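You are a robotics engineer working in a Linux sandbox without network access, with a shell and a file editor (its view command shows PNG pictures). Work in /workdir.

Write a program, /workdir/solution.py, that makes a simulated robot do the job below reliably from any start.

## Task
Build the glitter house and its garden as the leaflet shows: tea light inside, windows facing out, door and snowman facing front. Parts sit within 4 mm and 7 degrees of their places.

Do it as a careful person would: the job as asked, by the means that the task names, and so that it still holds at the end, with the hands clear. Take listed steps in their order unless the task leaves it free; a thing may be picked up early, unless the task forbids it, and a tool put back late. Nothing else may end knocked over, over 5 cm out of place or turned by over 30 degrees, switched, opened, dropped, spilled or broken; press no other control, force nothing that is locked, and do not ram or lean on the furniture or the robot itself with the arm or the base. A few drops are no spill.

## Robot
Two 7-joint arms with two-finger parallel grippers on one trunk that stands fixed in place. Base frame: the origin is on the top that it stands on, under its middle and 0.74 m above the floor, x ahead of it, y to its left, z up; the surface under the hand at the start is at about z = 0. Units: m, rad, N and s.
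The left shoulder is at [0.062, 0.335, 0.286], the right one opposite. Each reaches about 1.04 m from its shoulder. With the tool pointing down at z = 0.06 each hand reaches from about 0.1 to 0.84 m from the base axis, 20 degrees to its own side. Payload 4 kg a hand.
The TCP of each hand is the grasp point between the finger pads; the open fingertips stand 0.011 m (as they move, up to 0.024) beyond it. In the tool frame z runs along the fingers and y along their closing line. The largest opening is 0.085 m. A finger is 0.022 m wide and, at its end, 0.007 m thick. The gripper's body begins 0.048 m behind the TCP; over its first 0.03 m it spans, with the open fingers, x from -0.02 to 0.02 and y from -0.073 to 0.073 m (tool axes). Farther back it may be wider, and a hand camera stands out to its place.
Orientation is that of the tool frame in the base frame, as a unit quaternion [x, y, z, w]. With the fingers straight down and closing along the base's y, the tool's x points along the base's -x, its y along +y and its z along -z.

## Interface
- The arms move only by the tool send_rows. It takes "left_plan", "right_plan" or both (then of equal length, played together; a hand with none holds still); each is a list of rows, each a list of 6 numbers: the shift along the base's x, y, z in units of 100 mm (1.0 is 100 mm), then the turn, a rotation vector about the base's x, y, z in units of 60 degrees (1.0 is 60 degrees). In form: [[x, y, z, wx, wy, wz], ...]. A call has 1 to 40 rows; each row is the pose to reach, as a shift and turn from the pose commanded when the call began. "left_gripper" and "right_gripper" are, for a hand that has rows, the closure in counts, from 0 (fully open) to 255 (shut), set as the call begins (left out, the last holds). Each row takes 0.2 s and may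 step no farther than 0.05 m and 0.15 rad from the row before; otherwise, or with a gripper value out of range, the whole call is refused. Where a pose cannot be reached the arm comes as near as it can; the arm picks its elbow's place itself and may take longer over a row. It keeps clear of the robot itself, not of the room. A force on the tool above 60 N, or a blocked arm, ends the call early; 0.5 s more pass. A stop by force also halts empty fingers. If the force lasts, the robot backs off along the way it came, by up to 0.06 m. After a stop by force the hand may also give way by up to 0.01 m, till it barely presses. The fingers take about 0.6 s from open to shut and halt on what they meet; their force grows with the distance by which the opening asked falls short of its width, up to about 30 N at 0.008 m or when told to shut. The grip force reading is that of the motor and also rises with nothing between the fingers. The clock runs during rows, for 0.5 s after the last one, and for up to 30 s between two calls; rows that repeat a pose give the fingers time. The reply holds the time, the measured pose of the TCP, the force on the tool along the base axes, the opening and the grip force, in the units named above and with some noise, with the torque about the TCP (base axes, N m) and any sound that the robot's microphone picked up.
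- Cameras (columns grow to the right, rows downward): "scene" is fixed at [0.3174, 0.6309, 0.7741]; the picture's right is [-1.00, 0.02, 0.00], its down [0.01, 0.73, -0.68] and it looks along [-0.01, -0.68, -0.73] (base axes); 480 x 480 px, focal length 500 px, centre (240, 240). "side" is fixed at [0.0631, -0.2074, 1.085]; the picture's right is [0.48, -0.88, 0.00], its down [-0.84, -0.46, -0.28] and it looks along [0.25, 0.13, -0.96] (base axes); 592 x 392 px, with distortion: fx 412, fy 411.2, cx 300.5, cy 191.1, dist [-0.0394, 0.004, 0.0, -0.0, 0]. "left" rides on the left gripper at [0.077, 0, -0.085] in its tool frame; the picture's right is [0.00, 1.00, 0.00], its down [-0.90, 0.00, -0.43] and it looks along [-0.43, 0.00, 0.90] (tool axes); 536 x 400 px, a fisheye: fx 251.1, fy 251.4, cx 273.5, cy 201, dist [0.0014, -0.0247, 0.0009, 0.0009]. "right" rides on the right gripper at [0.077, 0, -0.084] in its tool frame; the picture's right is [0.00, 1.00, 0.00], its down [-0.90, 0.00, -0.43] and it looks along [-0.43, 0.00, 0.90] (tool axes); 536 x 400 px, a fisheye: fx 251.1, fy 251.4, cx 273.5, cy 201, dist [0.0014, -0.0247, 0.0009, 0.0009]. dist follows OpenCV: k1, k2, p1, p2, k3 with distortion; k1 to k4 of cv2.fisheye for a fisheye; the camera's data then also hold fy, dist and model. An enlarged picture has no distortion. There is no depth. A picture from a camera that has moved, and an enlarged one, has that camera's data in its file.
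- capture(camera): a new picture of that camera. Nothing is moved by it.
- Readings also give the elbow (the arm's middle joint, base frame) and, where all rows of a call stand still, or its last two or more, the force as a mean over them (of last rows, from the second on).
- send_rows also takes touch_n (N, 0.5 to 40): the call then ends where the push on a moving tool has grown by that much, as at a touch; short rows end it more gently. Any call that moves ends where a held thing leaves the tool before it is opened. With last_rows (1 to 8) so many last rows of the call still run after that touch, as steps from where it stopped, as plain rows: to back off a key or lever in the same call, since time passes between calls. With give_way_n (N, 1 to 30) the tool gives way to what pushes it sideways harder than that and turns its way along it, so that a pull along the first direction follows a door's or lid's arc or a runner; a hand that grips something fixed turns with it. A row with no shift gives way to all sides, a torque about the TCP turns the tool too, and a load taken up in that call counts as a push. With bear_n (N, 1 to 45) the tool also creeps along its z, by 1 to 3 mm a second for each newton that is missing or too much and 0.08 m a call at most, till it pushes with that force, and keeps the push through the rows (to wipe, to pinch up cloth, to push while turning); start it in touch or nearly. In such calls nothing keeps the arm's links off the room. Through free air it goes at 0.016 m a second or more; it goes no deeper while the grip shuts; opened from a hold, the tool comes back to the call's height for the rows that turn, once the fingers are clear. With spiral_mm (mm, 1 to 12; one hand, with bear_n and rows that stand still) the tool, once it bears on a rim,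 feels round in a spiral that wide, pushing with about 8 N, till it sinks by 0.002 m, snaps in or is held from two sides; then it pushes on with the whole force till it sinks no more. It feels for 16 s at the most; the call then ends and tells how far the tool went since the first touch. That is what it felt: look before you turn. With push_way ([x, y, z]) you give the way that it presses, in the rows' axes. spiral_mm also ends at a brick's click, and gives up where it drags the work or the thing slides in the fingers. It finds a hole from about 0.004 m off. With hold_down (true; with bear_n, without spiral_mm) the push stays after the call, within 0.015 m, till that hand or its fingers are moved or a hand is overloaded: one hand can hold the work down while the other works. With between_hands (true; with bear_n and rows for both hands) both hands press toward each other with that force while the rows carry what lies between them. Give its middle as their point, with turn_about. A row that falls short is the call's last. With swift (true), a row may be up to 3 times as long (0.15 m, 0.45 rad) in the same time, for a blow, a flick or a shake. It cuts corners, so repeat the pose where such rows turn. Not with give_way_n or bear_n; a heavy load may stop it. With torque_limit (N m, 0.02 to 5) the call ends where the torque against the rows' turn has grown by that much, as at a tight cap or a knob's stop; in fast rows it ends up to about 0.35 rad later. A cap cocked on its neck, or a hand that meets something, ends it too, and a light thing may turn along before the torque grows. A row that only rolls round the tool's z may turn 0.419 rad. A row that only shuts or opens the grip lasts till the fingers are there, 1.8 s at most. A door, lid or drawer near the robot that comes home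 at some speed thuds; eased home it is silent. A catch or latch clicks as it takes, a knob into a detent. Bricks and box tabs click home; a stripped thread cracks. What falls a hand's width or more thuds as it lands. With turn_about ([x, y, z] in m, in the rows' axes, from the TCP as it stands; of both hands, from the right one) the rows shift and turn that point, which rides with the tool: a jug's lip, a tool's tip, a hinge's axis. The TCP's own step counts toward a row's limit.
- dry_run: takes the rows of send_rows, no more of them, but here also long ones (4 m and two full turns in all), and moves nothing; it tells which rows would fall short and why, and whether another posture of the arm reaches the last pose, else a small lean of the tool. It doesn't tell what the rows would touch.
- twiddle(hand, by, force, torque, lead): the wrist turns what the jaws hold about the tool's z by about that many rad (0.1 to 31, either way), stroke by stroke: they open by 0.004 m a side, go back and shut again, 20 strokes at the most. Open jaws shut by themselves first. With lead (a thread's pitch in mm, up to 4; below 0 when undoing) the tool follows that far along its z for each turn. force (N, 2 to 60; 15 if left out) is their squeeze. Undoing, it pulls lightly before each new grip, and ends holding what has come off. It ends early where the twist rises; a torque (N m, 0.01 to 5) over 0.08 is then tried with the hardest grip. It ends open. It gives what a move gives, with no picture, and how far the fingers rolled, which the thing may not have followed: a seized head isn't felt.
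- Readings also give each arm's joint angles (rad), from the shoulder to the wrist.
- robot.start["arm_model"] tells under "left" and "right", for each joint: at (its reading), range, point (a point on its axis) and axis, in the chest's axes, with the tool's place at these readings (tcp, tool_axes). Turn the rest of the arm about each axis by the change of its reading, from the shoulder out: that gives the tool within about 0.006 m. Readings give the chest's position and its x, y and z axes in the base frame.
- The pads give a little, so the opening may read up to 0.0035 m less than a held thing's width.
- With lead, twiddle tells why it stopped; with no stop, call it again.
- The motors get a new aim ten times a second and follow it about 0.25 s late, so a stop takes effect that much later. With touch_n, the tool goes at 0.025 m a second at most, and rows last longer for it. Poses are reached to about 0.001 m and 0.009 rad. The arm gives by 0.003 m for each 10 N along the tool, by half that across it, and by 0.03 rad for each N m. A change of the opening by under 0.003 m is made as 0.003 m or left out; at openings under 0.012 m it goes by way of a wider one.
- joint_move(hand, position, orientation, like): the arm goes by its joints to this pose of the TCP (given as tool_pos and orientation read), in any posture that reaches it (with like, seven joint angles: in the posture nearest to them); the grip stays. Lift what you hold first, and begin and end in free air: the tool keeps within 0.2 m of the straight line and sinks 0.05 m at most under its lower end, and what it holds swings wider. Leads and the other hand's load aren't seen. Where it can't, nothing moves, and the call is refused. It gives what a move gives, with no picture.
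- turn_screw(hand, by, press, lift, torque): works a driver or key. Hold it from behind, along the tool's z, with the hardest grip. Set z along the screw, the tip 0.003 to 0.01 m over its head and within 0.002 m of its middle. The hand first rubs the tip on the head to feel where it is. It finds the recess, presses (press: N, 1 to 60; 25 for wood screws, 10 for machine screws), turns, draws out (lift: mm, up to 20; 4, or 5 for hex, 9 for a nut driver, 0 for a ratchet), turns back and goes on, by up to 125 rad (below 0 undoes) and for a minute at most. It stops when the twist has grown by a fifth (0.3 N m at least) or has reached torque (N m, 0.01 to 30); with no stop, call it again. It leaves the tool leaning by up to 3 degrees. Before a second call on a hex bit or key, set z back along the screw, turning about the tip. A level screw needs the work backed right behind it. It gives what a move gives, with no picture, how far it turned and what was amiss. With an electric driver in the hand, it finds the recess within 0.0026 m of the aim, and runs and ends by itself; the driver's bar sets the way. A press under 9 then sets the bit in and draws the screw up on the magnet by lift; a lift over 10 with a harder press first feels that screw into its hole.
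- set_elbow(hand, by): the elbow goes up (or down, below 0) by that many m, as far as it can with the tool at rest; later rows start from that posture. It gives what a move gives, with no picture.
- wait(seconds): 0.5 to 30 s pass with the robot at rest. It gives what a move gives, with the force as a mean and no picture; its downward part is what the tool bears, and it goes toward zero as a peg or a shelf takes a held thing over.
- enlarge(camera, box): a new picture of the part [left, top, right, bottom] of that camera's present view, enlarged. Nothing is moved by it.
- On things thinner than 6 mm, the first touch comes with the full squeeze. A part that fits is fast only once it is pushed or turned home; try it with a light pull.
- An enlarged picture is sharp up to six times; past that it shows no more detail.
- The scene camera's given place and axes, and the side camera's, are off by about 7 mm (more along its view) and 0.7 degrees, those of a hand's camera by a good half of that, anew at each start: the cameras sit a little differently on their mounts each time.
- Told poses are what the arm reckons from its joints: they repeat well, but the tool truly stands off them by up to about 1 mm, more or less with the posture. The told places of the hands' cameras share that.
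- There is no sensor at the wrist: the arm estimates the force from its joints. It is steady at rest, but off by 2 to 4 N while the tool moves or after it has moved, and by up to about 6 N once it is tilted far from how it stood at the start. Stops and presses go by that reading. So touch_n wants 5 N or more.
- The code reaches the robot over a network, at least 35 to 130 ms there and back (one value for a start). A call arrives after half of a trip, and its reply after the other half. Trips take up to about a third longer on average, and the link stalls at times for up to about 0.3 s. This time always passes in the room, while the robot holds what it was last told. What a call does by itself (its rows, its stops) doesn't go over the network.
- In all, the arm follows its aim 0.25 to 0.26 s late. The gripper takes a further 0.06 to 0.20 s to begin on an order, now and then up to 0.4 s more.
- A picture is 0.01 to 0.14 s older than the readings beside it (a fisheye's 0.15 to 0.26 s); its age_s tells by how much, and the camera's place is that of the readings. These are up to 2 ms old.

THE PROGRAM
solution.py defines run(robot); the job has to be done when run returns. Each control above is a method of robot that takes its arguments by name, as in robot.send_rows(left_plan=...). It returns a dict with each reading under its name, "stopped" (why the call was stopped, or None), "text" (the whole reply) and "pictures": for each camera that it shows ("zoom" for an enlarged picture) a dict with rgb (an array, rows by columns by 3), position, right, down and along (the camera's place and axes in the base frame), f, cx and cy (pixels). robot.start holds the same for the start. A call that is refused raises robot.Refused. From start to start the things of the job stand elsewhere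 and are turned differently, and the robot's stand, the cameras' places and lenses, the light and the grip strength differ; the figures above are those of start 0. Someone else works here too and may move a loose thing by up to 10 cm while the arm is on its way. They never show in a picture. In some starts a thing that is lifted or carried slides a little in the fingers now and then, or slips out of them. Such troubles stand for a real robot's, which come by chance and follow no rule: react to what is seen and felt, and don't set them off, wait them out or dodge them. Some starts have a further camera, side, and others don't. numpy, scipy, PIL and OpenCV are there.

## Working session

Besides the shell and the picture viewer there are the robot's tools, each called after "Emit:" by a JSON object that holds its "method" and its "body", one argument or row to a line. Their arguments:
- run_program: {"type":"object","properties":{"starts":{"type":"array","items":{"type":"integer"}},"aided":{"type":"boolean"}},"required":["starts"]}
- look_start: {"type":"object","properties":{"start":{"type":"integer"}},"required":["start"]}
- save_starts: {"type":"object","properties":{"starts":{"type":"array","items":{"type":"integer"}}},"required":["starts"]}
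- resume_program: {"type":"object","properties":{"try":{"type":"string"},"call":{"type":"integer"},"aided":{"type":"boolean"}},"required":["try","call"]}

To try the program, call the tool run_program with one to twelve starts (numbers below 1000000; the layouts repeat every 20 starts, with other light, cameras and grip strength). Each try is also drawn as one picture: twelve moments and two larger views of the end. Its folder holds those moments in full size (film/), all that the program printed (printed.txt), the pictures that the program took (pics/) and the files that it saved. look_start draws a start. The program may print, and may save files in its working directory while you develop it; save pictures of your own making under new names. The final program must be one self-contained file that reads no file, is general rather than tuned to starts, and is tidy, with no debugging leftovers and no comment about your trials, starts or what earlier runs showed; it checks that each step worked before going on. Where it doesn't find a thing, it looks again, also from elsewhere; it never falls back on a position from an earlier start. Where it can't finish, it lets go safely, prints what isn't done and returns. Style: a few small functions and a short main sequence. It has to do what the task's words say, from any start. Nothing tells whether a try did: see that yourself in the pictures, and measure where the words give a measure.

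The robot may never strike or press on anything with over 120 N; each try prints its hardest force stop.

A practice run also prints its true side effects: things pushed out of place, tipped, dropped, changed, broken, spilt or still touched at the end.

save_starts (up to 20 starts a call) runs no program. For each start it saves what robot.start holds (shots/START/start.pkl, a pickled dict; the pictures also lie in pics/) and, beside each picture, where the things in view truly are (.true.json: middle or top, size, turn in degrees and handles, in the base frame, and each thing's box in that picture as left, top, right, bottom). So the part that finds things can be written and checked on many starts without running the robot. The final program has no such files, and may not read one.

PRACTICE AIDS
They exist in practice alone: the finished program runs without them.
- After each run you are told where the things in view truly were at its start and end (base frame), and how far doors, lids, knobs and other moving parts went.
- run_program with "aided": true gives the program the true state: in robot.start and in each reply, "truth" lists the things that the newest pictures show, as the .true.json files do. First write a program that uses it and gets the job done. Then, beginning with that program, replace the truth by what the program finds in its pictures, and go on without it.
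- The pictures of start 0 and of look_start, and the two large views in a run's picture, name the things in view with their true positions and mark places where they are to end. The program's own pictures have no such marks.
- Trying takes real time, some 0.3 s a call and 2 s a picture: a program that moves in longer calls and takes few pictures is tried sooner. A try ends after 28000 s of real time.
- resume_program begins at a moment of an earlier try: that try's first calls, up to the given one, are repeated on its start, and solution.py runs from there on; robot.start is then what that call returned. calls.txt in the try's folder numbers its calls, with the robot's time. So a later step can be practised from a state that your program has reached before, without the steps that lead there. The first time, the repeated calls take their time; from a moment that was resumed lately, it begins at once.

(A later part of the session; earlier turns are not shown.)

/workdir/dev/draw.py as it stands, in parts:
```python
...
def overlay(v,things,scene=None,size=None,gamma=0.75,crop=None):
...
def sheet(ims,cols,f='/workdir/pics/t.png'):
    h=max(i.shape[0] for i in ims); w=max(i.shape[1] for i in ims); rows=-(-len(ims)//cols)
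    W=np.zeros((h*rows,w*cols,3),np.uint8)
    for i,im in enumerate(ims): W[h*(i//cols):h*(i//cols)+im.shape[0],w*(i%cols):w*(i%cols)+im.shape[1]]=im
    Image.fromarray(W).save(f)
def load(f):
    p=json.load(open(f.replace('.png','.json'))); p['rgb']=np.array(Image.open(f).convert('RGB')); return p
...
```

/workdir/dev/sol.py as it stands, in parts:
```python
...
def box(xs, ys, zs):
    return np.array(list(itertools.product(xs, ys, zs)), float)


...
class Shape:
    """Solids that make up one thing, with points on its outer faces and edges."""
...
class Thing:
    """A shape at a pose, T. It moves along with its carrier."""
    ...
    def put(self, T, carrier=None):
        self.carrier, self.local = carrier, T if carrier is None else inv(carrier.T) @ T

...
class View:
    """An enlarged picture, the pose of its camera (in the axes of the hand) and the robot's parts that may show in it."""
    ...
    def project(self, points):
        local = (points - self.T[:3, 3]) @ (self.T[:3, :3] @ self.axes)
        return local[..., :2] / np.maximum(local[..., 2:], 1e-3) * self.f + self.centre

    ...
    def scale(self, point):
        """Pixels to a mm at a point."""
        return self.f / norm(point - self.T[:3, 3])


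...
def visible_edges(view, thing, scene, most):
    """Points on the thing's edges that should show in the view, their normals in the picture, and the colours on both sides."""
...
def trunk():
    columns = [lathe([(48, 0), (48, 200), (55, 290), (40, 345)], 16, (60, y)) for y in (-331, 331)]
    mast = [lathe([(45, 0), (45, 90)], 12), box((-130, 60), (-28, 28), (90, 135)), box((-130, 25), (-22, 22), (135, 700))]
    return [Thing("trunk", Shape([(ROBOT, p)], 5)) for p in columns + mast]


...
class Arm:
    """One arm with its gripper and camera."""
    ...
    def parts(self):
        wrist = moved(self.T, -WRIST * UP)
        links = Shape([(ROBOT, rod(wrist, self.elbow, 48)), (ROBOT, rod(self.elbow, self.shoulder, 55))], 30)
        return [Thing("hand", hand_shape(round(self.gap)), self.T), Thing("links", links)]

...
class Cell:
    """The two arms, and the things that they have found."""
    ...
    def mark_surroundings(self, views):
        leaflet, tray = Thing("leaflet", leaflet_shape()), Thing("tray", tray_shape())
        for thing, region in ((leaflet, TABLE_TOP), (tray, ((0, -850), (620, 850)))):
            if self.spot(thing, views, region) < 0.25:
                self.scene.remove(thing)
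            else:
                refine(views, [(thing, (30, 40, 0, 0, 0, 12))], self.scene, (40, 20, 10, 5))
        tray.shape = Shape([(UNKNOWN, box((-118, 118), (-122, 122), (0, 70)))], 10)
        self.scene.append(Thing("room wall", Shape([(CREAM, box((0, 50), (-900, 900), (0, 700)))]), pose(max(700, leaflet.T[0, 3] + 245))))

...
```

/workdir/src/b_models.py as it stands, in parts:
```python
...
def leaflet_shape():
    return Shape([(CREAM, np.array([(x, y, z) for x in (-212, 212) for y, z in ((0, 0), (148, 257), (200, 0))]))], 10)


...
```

Emit:
{"method": "run_program", "body": {
  "starts": [3,7,13,15],
  "aided": true
}}

```text
start 3: the program ran to its end; ended at 346 s after 184 calls; force stops 0; side effects: none; picture: runs/011_start3/film.png
truly, at the start (base frame, m): snowy base middle [0.37, -0.002, 0.013], turned -91.0 degrees; battery tea light middle [0.279, 0.19, 0.037], turned -97.0 degrees; door wall middle [0.384, 0.344, 0.066], turned -91.0 degrees; back wall middle [0.44, 0.344, 0.066], turned -91.0 degrees; side wall middle [0.386, 0.232, 0.042], turned -91.0 degrees; side wall middle [0.438, 0.232, 0.042], turned -91.0 degrees; house roof middle [0.396, -0.37, 0.059], turned -132.0 degrees; green tree half middle [0.253, -0.227, 0.057], turned -90.0 degrees; teal tree half middle [0.365, -0.227, 0.057], turned -90.0 degrees; green tree half middle [0.309, -0.227, 0.057], turned -90.0 degrees; teal tree half middle [0.421, -0.227, 0.057], turned -90.0 degrees; picket fence middle [0.273, 0.346, 0.029], turned -91.0 degrees; picket fence middle [0.328, 0.345, 0.029], turned -91.0 degrees; snowman body middle [0.066, -0.192, 0.025], turned -136.0 degrees; snowman head middle [0.169, -0.153, 0.015], turned 36.0 degrees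; street lamp middle [0.263, -0.383, 0.053], turned -90.0 degrees
truly, at the end (base frame, m): snowy base middle [0.37, -0.002, 0.013], turned -91.0 degrees; battery tea light middle [0.279, 0.19, 0.037], turned -97.0 degrees; door wall middle [0.384, 0.344, 0.066], turned -91.0 degrees; back wall middle [0.44, 0.344, 0.066], turned -91.0 degrees; side wall middle [0.386, 0.232, 0.042], turned -91.0 degrees; side wall middle [0.438, 0.232, 0.042], turned -91.0 degrees; house roof middle [0.396, -0.37, 0.059], turned -132.0 degrees; green tree half middle [0.253, -0.227, 0.057], turned -90.0 degrees; teal tree half middle [0.365, -0.227, 0.057], turned -90.0 degrees; green tree half middle [0.309, -0.227, 0.057], turned -90.0 degrees; teal tree half middle [0.421, -0.227, 0.057], turned -90.0 degrees; picket fence middle [0.273, 0.346, 0.029], turned -91.0 degrees; picket fence middle [0.328, 0.345, 0.029], turned -91.0 degrees; snowman body middle [0.066, -0.192, 0.025], turned -136.0 degrees; snowman head middle [0.169, -0.153, 0.015], turned 36.0 degrees; street lamp middle [0.263, -0.383, 0.053], turned -90.0 degrees
Not done: the snowman body is nowhere to be seen

start 7: the program ran to its end; ended at 304 s after 190 calls; force stops 0; side effects: house back is still touched; picture: runs/011_start7/film.png
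truly, at the start (base frame, m): snowy base middle [0.309, 0.018, 0.013], turned -90.0 degrees; battery tea light middle [0.258, 0.213, 0.037], turned 19.0 degrees; door wall middle [0.367, 0.351, 0.066], turned -86.0 degrees; back wall middle [0.423, 0.355, 0.066], turned -86.0 degrees; side wall middle [0.378, 0.24, 0.042], turned -86.0 degrees; side wall middle [0.43, 0.243, 0.042], turned -86.0 degrees; house roof middle [0.404, -0.351, 0.059], turned -152.0 degrees; green tree half middle [0.253, -0.227, 0.057], turned -90.0 degrees; teal tree half middle [0.365, -0.227, 0.057], turned -90.0 degrees; green tree half middle [0.309, -0.227, 0.057], turned -90.0 degrees; teal tree half middle [0.421, -0.227, 0.057], turned -90.0 degrees; picket fence middle [0.256, 0.344, 0.029], turned -86.0 degrees; picket fence middle [0.311, 0.348, 0.029], turned -86.0 degrees; snowman body middle [0.285, -0.443, 0.025], turned 152.0 degrees; snowman head middle [0.178, -0.4, 0.015], turned 128.0 degrees; street lamp middle [0.263, -0.383, 0.053], turned -90.0 degrees
truly, at the end (base frame, m): snowy base middle [0.309, 0.018, 0.013], turned -90.0 degrees; battery tea light middle [0.341, 0.018, 0.04], turned 116.0 degrees; door wall middle [0.367, 0.351, 0.066], turned -86.0 degrees; back wall middle [0.375, 0.019, 0.083], turned 90.0 degrees; side wall middle [0.378, 0.24, 0.042], turned -86.0 degrees; side wall middle [0.43, 0.243, 0.042], turned -86.0 degrees; house roof middle [0.404, -0.351, 0.059], turned -152.0 degrees; green tree half middle [0.253, -0.227, 0.057], turned -90.0 degrees; teal tree half middle [0.365, -0.227, 0.057], turned -90.0 degrees; green tree half middle [0.309, -0.227, 0.057], turned -90.0 degrees; teal tree half middle [0.421, -0.227, 0.057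], turned -90.0 degrees; picket fence middle [0.256, 0.344, 0.029], turned -86.0 degrees; picket fence middle [0.311, 0.348, 0.029], turned -86.0 degrees; snowman body middle [0.285, -0.443, 0.025], turned 152.0 degrees; snowman head middle [0.178, -0.4, 0.015], turned 128.0 degrees; street lamp middle [0.263, -0.383, 0.053], turned -90.0 degrees
Not done: the back wall does not go in

start 13: the program ran to its end; ended at 482 s after 311 calls; force stops 0; side effects: house front is still touched; picture: runs/011_start13/film.png
truly, at the start (base frame, m): snowy base middle [0.309, -0.008, 0.013], turned -86.0 degrees; battery tea light middle [0.227, 0.21, 0.037], turned 138.0 degrees; door wall middle [0.324, 0.345, 0.066], turned -90.0 degrees; back wall middle [0.38, 0.345, 0.066], turned -90.0 degrees; side wall middle [0.328, 0.233, 0.042], turned -90.0 degrees; side wall middle [0.38, 0.233, 0.042], turned -90.0 degrees; house roof middle [0.332, -0.367, 0.059], turned 179.0 degrees; green tree half middle [0.196, -0.231, 0.057], turned -87.0 degrees; teal tree half middle [0.307, -0.225, 0.057], turned -87.0 degrees; green tree half middle [0.252, -0.228, 0.057], turned -87.0 degrees; teal tree half middle [0.363, -0.223, 0.057], turned -87.0 degrees; picket fence middle [0.213, 0.345, 0.029], turned -90.0 degrees; picket fence middle [0.268, 0.345, 0.029], turned -90.0 degrees; snowman body middle [0.17, -0.062, 0.025], turned -159.0 degrees; snowman head middle [0.244, -0.47, 0.015], turned 177.0 degrees; street lamp middle [0.213, -0.386, 0.053], turned -87.0 degrees
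truly, at the end (base frame, m): snowy base middle [0.31, -0.007, 0.013], turned -86.0 degrees; battery tea light middle [0.342, -0.006, 0.04], turned 119.0 degrees; door wall middle [0.303, -0.009, 0.085], turned -88.0 degrees; back wall middle [0.376, -0.003, 0.067], turned 94.0 degrees; side wall middle [0.328, 0.233, 0.042], turned -90.0 degrees; side wall middle [0.38, 0.233, 0.042], turned -90.0 degrees; house roof middle [0.332, -0.367, 0.059], turned 179.0 degrees; green tree half middle [0.196, -0.231, 0.057], turned -87.0 degrees; teal tree half middle [0.307, -0.225, 0.057], turned -87.0 degrees; green tree half middle [0.252, -0.228, 0.057], turned -87.0 degrees; teal tree half middle [0.363, -0.223, 0.057], turned -87.0 degrees; picket fence middle [0.213, 0.345, 0.029], turned -90.0 degrees; picket fence middle [0.268, 0.345, 0.029], turned -90.0 degrees; snowman body middle [0.17, -0.062, 0.025], turned -159.0 degrees; snowman head middle [0.244, -0.47, 0.015], turned 177.0 degrees; street lamp middle [0.213, -0.386, 0.053], turned -87.0 degrees
Not done: the door wall does not go in

start 15: the program ran to its end; ended at 236 s after 123 calls; force stops 0; side effects: house back is still touched; picture: runs/011_start15/film.png
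truly, at the start (base frame, m): snowy base middle [0.355, 0.05, 0.013], turned -82.0 degrees; battery tea light middle [0.305, 0.259, 0.037], turned -141.0 degrees; door wall middle [0.373, 0.401, 0.066], turned -83.0 degrees; back wall middle [0.428, 0.408, 0.066], turned -83.0 degrees; side wall middle [0.39, 0.29, 0.042], turned -83.0 degrees; side wall middle [0.442, 0.297, 0.042], turned -83.0 degrees; house roof middle [0.429, -0.322, 0.049], turned 172.0 degrees; green tree half middle [0.253, -0.177, 0.057], turned -90.0 degrees; teal tree half middle [0.365, -0.177, 0.057], turned -90.0 degrees; green tree half middle [0.309, -0.177, 0.057], turned -90.0 degrees; teal tree half middle [0.421, -0.177, 0.057], turned -90.0 degrees; picket fence middle [0.263, 0.387, 0.029], turned -83.0 degrees; picket fence middle [0.317, 0.394, 0.029], turned -83.0 degrees; snowman body middle [0.188, -0.107, 0.025], turned 65.0 degrees; snowman head middle [0.27, -0.377, 0.015], turned 30.0 degrees; street lamp middle [0.263, -0.333, 0.053], turned -90.0 degrees
truly, at the end (base frame, m): snowy base middle [0.355, 0.05, 0.013], turned -82.0 degrees; battery tea light middle [0.386, 0.055, 0.04], turned -73.0 degrees; door wall middle [0.373, 0.401, 0.066], turned -83.0 degrees; back wall middle [0.423, 0.059, 0.081], turned 99.0 degrees; side wall middle [0.39, 0.29, 0.042], turned -83.0 degrees; side wall middle [0.442, 0.297, 0.042], turned -83.0 degrees; house roof middle [0.429, -0.322, 0.049], turned 172.0 degrees; green tree half middle [0.253, -0.177, 0.057], turned -90.0 degrees; teal tree half middle [0.365, -0.177, 0.057], turned -90.0 degrees; green tree half middle [0.309, -0.177, 0.057], turned -90.0 degrees; teal tree half middle [0.421, -0.177, 0.057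], turned -90.0 degrees; picket fence middle [0.263, 0.387, 0.029], turned -83.0 degrees; picket fence middle [0.317, 0.394, 0.029], turned -83.0 degrees; snowman body middle [0.188, -0.107, 0.025], turned 65.0 degrees; snowman head middle [0.27, -0.377, 0.015], turned 30.0 degrees; street lamp middle [0.263, -0.333, 0.053], turned -90.0 degrees
Not done: the arm fell short
```

```bash
cd /workdir && cut -c1-260 runs/011_start7/log.txt
```

```text
   2   13.4   joint_move left gap 85.1 F [-0.9, -0.9, -1.8] z 330.1  
   4   26.0   joint_move right gap 85.1 F [-0.3, -0.7, 0.0] z 329.8  
  28   57.0   joint_move left gap 85.1 F [-1.3, 0.2, -1.6] z 330.7  
  49   80.6 spot base 0.86 [310.0, 19.5, 0.0, 0.0, 0.0, -89.2]
  49   80.6   #0 calibrate base 0.76 d[1.6, -0.0, 0.0, 0.0, 0.0, -1.0] true[-1.0, 0.1, 0.0] y-90.0/-90 t0/0.0 cam[0.4, 4.3, 7.8, 0.5, 0.4, 0.0] cam[-1.2, 0.8, 3.3, 0.2, -0.2, 0.5]
  49   80.6   #0 calibrate base 0.77 d[-0.1, 0.6, 0.0, 0.0, 0.0, 0.2] true[-1.7, 0.0, 0.0] y-90.0/-90 t0/0.0 cam[0.1, -1.2, -0.3, -0.2, 0.0, -0.1] cam[-1.1, 0.2, -0.1, -0.0, 0.1, 0.2]
  49   80.6 spot leaflet 0.73 [496.5, 30.7, 0.0, 0.0, 0.0, -88.8]
  49   80.6   #0 mark_surroundings leaflet 0.52 d[-3.2, 5.5, 0.0, 0.0, 0.0, -2.3] 
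  49   80.6 spot tray 0.36 [317.5, -628.9, 0.0, -0.0, -0.0, -100.1]
  49   80.6   #0 mark_surroundings tray 0.25 d[-3.5, 14.2, 0.0, 0.0, 0.0, 3.5] 
  49   80.6 spot tree rack 0.27 [337.4, -295.8, 0.0, -0.0, -0.0, -90.5]
  49   80.6   #0 survey tree rack 0.45 d[-3.6, -4.0, 0.0, 0.0, 0.0, -0.2] 
  49   80.6 spot wall rack 0.41 [336.1, 297.1, 0.0, 0.0, 0.0, -85.7]
  49   80.6   #0 survey wall rack 0.64 d[-2.4, 0.6, 0.0, 0.0, 0.0, -0.4] 
  49   80.6 spot roof 0.77 [403.7, -350.1, 15.7, -0.9, 4.2, -153.3]
  49   80.6 spot tea light 0.68 [258.8, 213.6, 18.5, 1.6, 0.5, -43.1]
  49   80.6 spot snowman body 0.36 [285.1, -441.3, 0.2, 3.1, -0.2, -39.4]
  49   80.6 spot snowman head 0.44 [289.0, -499.7, 15.9, 76.7, 40.9, 20.3]
  55  119.8   #1 examine roof 0.49 d[-0.2, 1.4, 0.6, 1.9, 0.2, 1.0] true[0.0, -1.1, 0.8] y-152.0/-152 t0/0.6
  55  119.8   #1 examine roof 0.49 d[0.3, 1.1, -0.2, 0.9, 0.3, -0.4] true[0.0, -1.1, 0.8] y-152.0/-152 t0/0.6
  55  119.8   #1 examine roof 0.49 d[0.8, 0.6, 0.3, 0.7, -0.7, -1.3] true[0.0, -1.1, 0.8] y-152.0/-152 t0/0.6
  55  119.8   #1 examine roof 0.49 d[-0.3, 1.8, 1.4, 2.1, -0.4, 1.7] true[0.0, -1.1, 0.8] y-152.0/-152 t0/0.6
  55  119.8 examine roof True col 0.65 [403.6, -350.0, 17.7, -0.8, -0.0, -152.3] true[0.0, -1.1, 0.8] y-152.0/-152 t0/0.6
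  58  126.2   joint_move right gap 85.1 F [-0.5, -0.7, 1.8] z 330.1  
  64  134.5   #2 examine tea light 0.77 d[-0.3, 0.4, -0.5, -0.7, 0.9, -0.0] true[-0.6, 0.1, 0.6] y19.0/-56 t0/1.9
  64  134.5   #2 examine tea light 0.79 d[-0.7, -1.2, -0.7, -1.1, 3.2, 0.0] true[-0.6, 0.1, 0.5] y19.0/-49 t0/1.8
  64  134.5   #2 examine tea light 0.79 d[-0.2, 2.1, -1.4, 4.5, -0.1, -0.0] true[-0.6, 0.1, 0.6] y19.0/-61 t0/1.8
  64  134.5   #2 examine tea light 0.27 d[0.3, -1.6, 1.4, 1.6, -1.2, 0.0] true[-1.1, -2.9, 2.2] y19.0/171 t0/92.0
  64  134.5 examine tea light True col 0.63 [258.3, 213.4, 17.9, 1.0, 1.6, -60.7] true[-0.6, 0.1, 0.6] y19.0/-61 t0/1.8
  73  151.8   #3 examine snowman body 0.67 d[-0.7, -0.8, 1.1, -1.5, 1.1, -0.0] true[0.6, -0.4, -0.7] y152.0/-37 t0/0.5
  73  151.8   #3 examine snowman body 0.65 d[-0.3, -0.8, 1.1, -1.7, 0.4, 0.0] true[0.6, -0.4, -0.6] y152.0/-35 t0/0.5
  73  151.8   #3 examine snowman body 0.66 d[-0.7, 0.1, 1.1, -0.4, 1.2, 0.0] true[0.6, -0.4, -0.6] y152.0/-55 t0/0.4
  73  151.8   #3 examine snowman body 0.30 d[-1.0, -0.4, 0.9, 1.1, 2.2, -0.0] true[6.2, 24.7, 10.9] y152.0/-71 t0/80.6
  73  151.8 examine snowman body True col 0.37 [284.4, -442.5, 1.1, 0.4, 0.1, -55.3] true[0.6, -0.4, -0.6] y152.0/-55 t0/0.4
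  79  161.4   #4 examine snowman head 0.42 d[-2.0, -3.2, 0.6, 1.1, 0.1, -0.1] true[-100.2, 112.5, 0.5] y128.0/28 t0/82.6
  79  161.4   #4 examine snowman head 0.36 d[-2.0, -3.6, 0.9, 1.1, -0.2, 0.2] true[-106.6, 113.3, 0.5] y128.0/26 t0/78.2
  79  161.4   #4 examine snowman head 0.30 d[-1.9, -2.4, 1.0, 0.5, -0.7, -0.0] true[-101.7, 112.4, -1.3] y128.0/17 t0/67.0
  79  161.4   #4 examine snowman head 0.53 d[-0.7, -3.3, 1.4, 0.3, -0.5, 0.0] true[-95.4, 112.7, 1.5] y128.0/33 t0/86.2
  79  161.4 examine snowman head True col 0.30 [264.8, -500.4, 12.5, 75.9, 41.2, 10.0] true[-95.4, 112.7, 1.5] y128.0/33 t0/86.2
  82  166.5 choose tea light left on base lean 17/15 grip [-0.0, 0.0, 22.0]
  85  176.6   #5 check tea light 0.01 d[-0.0, 0.0, -0.0, -0.0, -0.0, -0.0] true[81.4, 34.0, 0.6] y22.0/-61 t0/1.8
  85  176.6 pick RAISED Lost tea light
  91  186.4 spot tea light 0.60 [340.4, 246.0, 19.1, -1.3, -4.5, -148.3]
  98  198.9   #6 examine tea light 0.69 d[-0.3, -0.5, -1.1, 0.1, 1.9, 0.0] true[-0.7, -0.3, 1.1] y22.0/-167 t0/1.1
  98  198.9   #6 examine tea light 0.69 d[0.3, 0.3, -0.8, 1.3, 1.0, -0.0] true[-0.7, -0.3, 1.1] y22.0/-172 t0/0.9
  98  198.9   #6 examine tea light 0.69 d[-0.2, 0.9, -1.0, 1.9, 1.5, 0.0] true[-0.7, -0.3, 1.1] y22.0/-174 t0/1.1
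  98  198.9   #6 examine tea light 0.71 d[0.3, 0.0, -1.8, -1.5, -2.5, -0.0] true[-0.7, -0.3, 1.1] y22.0/175 t0/1.0
  98  198.9 examine tea light True col 0.53 [340.9, 247.1, 17.4, -1.0, 1.1, 174.9] true[-0.7, -0.3, 1.1] y22.0/175 t0/1.0
 101  202.4 choose tea light right on base lean 16/15 grip [0.0, 0.0, 22.0]
 104  211.1   #7 check tea light 0.64 d[1.7, 0.6, -0.2, -1.1, 0.3, 0.0] true[1.2, 0.5, 1.3] y22.0/175 t0/1.1
 108  216.4   send_rows right gap 37.0 F [-1.8, -2.0, -1.2] z 50.8  
 109  218.0 pick tea light
 115  228.6   #8 measure base 0.87 d[0.3, -1.0, -0.5, -0.0, 0.0, -0.3]  | tea light 0.79 d[-0.8, 0.5, -0.6, 0.2, -0.4, 0.0] true[-0.9, 0.4, 1.1] y117.0/-90 t1/0.4 cam[0.1, -0.6, 0.1, 0.1, 0.0, 0.2]
 118  232.6   send_rows right gap 37.0 F [-2.7, -4.7, 1.8] z 57.7 stopped in row 6 (right hand): the force on the tool changed by as much as was asked; the commanded pose now lies on the row's line, as far along as the tool got 
 120  232.6   #9 measure base 0.85 d[0.1, 0.2, -0.0, -0.0, 0.0, 0.1]  | tea light 0.82 d[0.3, 0.2, -0.0, 0.7, 0.2, -0.0] true[-0.7, 0.6, 1.9] y116.0/-90 t0/0.4 cam[-0.1, -0.4, 0.1, 0.1, 0.0, 0.1]
 124  235.2   #10 measure base 0.87 d[-0.2, -0.3, -0.1, -0.0, -0.0, -0.1]  | tea light 0.81 d[-0.3, -0.3, -0.2, -0.2, 0.1, -0.0] true[-0.7, 0.5, 1.9] y116.0/-90 t1/0.6 cam[-0.0, -0.5, 0.1, 0.1, 0.1, 0.2]
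 127  239.3   send_rows right gap 37.0 F [-0.1, -4.0, 3.4] z 53.8  
 129  239.3   #11 measure base 0.88 d[0.4, 0.5, 0.1, 0.0, -0.0, 0.1]  | tea light 0.84 d[-0.0, 0.4, 0.3, -0.1, 0.5, -0.0] true[-1.1, 0.6, 1.8] y116.0/-90 t0/0.5 cam[-0.2, -0.4, 0.0, 0.1, 0.0, 0.1]
 131  243.0 place tea light
 133  243.0   #12 install tea light 0.66 d[-0.3, -1.5, 1.0, -4.0, -2.0, 0.0] true[-0.9, -0.3, 0.8] y116.0/-90 t0/4.2
 133  243.0 install tea light DONE off [1.7, 4.2]
 139  254.4 choose back wall left on base lean 0/0 grip [0.0, 0.0, 99.0]
 142  257.2   #13 check wall rack 0.82 d[0.9, -2.0, -0.0, 0.0, 0.0, -0.0]  | back wall 0.87 d[0.2, 0.0, 0.1, 0.0, 0.4, -0.2] true[-0.8, -1.0, 0.4] y-86.0/-86 t0/0.4
 146  262.7   send_rows left gap 2.6 F [-0.5, 0.2, -0.9] z 118.6  
 147  264.2 pick back wall
 154  276.2   #14 measure base 0.75 d[-1.1, 0.1, -0.3, -0.0, -0.0, 0.1]  | back wall 0.83 d[-0.5, -0.7, 0.2, -0.2, -0.2, -0.3] true[-0.8, 1.6, -0.3] y89.0/89 t0/0.2 cam[0.5, -0.3, 0.1, 0.1, 0.0, -0.1]
 157  280.0   send_rows left gap 2.6 F [-1.7, -0.4, 0.1] z 132.8 stopped in row 5 (left hand): the force on the tool changed by as much as was asked; the commanded pose now lies on the row's line, as far along as the tool got 
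 159  280.0   #15 measure base 0.74 d[0.0, 0.1, 0.1, -0.0, -0.0, -0.1]  | back wall 0.83 d[0.3, 0.1, 0.6, 0.1, -0.6, 0.0] true[-1.1, 2.4, -0.7] y90.0/90 t1/0.9 cam[0.5, -0.3, 0.2, 0.1, 0.1, -0.1]
 163  282.3   #16 measure base 0.76 d[-0.1, -0.3, -0.0, -0.0, -0.0, 0.0]  | back wall 0.89 d[0.4, 0.3, -0.4, -0.0, 0.1, -0.2] true[-1.1, 1.1, -0.5] y90.0/90 t0/0.4 cam[0.3, -0.3, 0.2, 0.1, 0.1, -0.1]
 166  286.1   send_rows left gap 2.6 F [-0.1, 0.4, 0.2] z 132.6 stopped in row 5 (left hand): the force on the tool changed by as much as was asked; the commanded pose now lies on the row's line, as far along as the tool got 
 168  286.1   #17 measure base 0.76 d[0.4, 0.2, 0.1, -0.0, -0.0, 0.0]  | back wall 0.89 d[-0.2, 0.3, 0.1, 0.2, -0.1, 0.0] true[-0.7, 2.0, -0.3] y90.0/90 t1/0.4 cam[0.5, -0.3, 0.2, 0.1, 0.1, -0.1]
 172  288.4   #18 measure base 0.77 d[-0.3, 0.1, -0.2, -0.0, -0.0, 0.0]  | back wall 0.87 d[-0.7, -0.4, 0.1, -0.3, -0.0, 0.1] true[-0.4, 3.0, -0.7] y90.0/90 t0/0.3 cam[0.3, -0.1, 0.2, 0.1, 0.1, -0.1]
 175  292.3   send_rows left gap 2.6 F [-0.3, -0.3, 1.1] z 131.9 stopped in row 5 (left hand): the force on the tool changed by as much as was asked; the commanded pose now lies on the row's line, as far along as the tool got 
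 177  292.3   #19 measure base 0.73 d[0.2, 0.1, 0.1, -0.0, -0.0, -0.1]  | back wall 0.82 d[2.1, -0.6, 0.2, -0.1, -0.9, -0.0] true[-1.0, 1.6, 0.0] y90.0/90 t2/1.1 cam[0.4, -0.3, 0.3, 0.1, 0.1, -0.0]
 181  294.7   #20 measure base 0.77 d[-0.5, -0.4, 0.1, -0.0, 0.0, -0.0]  | back wall 0.89 d[0.0, 1.0, 0.4, 0.2, -0.4, 0.0] true[-0.9, 2.5, -0.2] y90.0/90 t0/0.2 cam[0.0, 0.0, 0.3, 0.1, 0.1, -0.1]
 184  298.6   send_rows left gap 2.6 F [-0.1, 0.0, -0.9] z 132.6 stopped in row 4 (left hand): the force on the tool changed by as much as was asked; the commanded pose now lies on the row's line, as far along as the tool got 
 186  298.6   #21 measure base 0.73 d[0.5, 0.6, 0.3, -0.0, -0.0, -0.0]  | back wall 0.71 d[4.0, -0.2, 1.1, 0.3, -2.4, 0.0] true[-0.9, 1.2, -1.2] y90.0/89 t1/2.7 cam[0.3, -0.3, 0.3, 0.1, 0.1, -0.0]
 188  300.8 place RAISED Trouble the back wall does not go in
 188  300.8 install RAISED Trouble the back wall does not go in
 190  303.6 END real 354 cpu 56
```

```bash
cd /workdir && cat > dev/snap.py <<'EOF'
from draw import *
import pickle,glob,functools
class R: start=pickle.load(open('/workdir/shots/0/start.pkl','rb'))
CELL=S.Cell(R)
SHAPES={t.name:t.shape for t in [CELL.base,*CELL.racks,*CELL.parts,CELL.table]}
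SHAPES.update({'leaflet':S.leaflet_shape(),'tray':S.Shape([(S.UNKNOWN,S.box((-118,118),(-122,122),(0,70)))],10),'room wall':S.Shape([(S.CREAM,S.box((0,50),(-900,900),(0,700)))])})
@functools.lru_cache(20)
def snaps(run): return pickle.load(open(glob.glob(f'/workdir/runs/{run}/snaps.pkl')[0],'rb'))
class Snap:
    def __init__(s,run,k):
        d=s.d=snaps(run)[k]; s.label=d['label']; s.views=[]; arms={h:S.Arm(R,h) for h in('left','right')}
        for q in d['views']:
            for a,(T,g,e) in zip(arms.values(),q['state']): a.T,a.gap,a.elbow=T,g,e
            v=S.View.__new__(S.View); v.raw=cv2.imdecode(q['jpg'],1); v.told,v.T,v.axes,v.f,v.centre=(q[k] for k in('told','T','axes','f','centre')); v.size=np.array(v.raw.shape[1::-1])
            v.arm=arms[q['side']]; v.arm.white=q['white']; v.robot_parts=[p for a in arms.values() for p in a.parts()]+S.trunk(); v.state=q['state']; s.views.append(v)
        s.arms=arms; s.by={n:S.Thing(n,SHAPES[n],T) for n,T,c in d['things']}
        for p in CELL.parts:
            if p.name in s.by: s.by[p.name].rests,s.by[p.name].freedom,s.by[p.name].round=p.rests,p.freedom,p.round
        for n,T,c in d['things']:
            if c in s.by: s.by[n].put(T,s.by[c])
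        s.scene=list(s.by.values()); s.free=[(s.by[n],sp) for n,sp in d['free']]; s.loose=[([s.views[i] for i in g],sp) for g,sp in d['loose']]; s.windows=d['windows']
    def refine(s): return S.refine(s.views,s.free,s.scene,s.windows,s.loose)
    def show(s,size=760,things=None,crop=None,plain=False): return [overlay(v,[] if plain else things or [t for t,_ in s.free],s.scene,size,crop=crop) for v in s.views]
def zoom(v,things,scene,point,r,size=500,gamma=0.75):
    c=v.project(np.array(point,float)); k=size/(2*r*v.scale(np.array(point)))
    M=np.array([[-k,0,size/2+k*c[0]],[0,-k,size/2+k*c[1]]]); im=cv2.warpAffine((255*(v.raw/255.)**gamma).astype(np.uint8),M,(size,size),flags=cv2.INTER_CUBIC)
    for t in things:
        for q in S.visible_edges(v,t,scene,4000)[1]: cv2.circle(im,tuple(np.round((M@np.r_[q,1])*16).astype(int).tolist()),20,(0,255,255),-1,cv2.LINE_AA,4)
    return im
if __name__=='__main__':
    ims=[]
    for a in sys.argv[2:]:
        run,k=(sys.argv[1],a) if ':' not in a else a.split(':')
        s=Snap(run,int(k)); print(s.label,np.round(s.refine(),2)); ims+=s.show(760 if len(sys.argv)<4 else 500)
    sheet(ims,2 if len(ims)<3 else 4 if len(ims)>6 or len(ims)==4 else 3)
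EOF
python3 dev/snap.py 011_start7 14
```

```text
measure [0.76 0.83]
```

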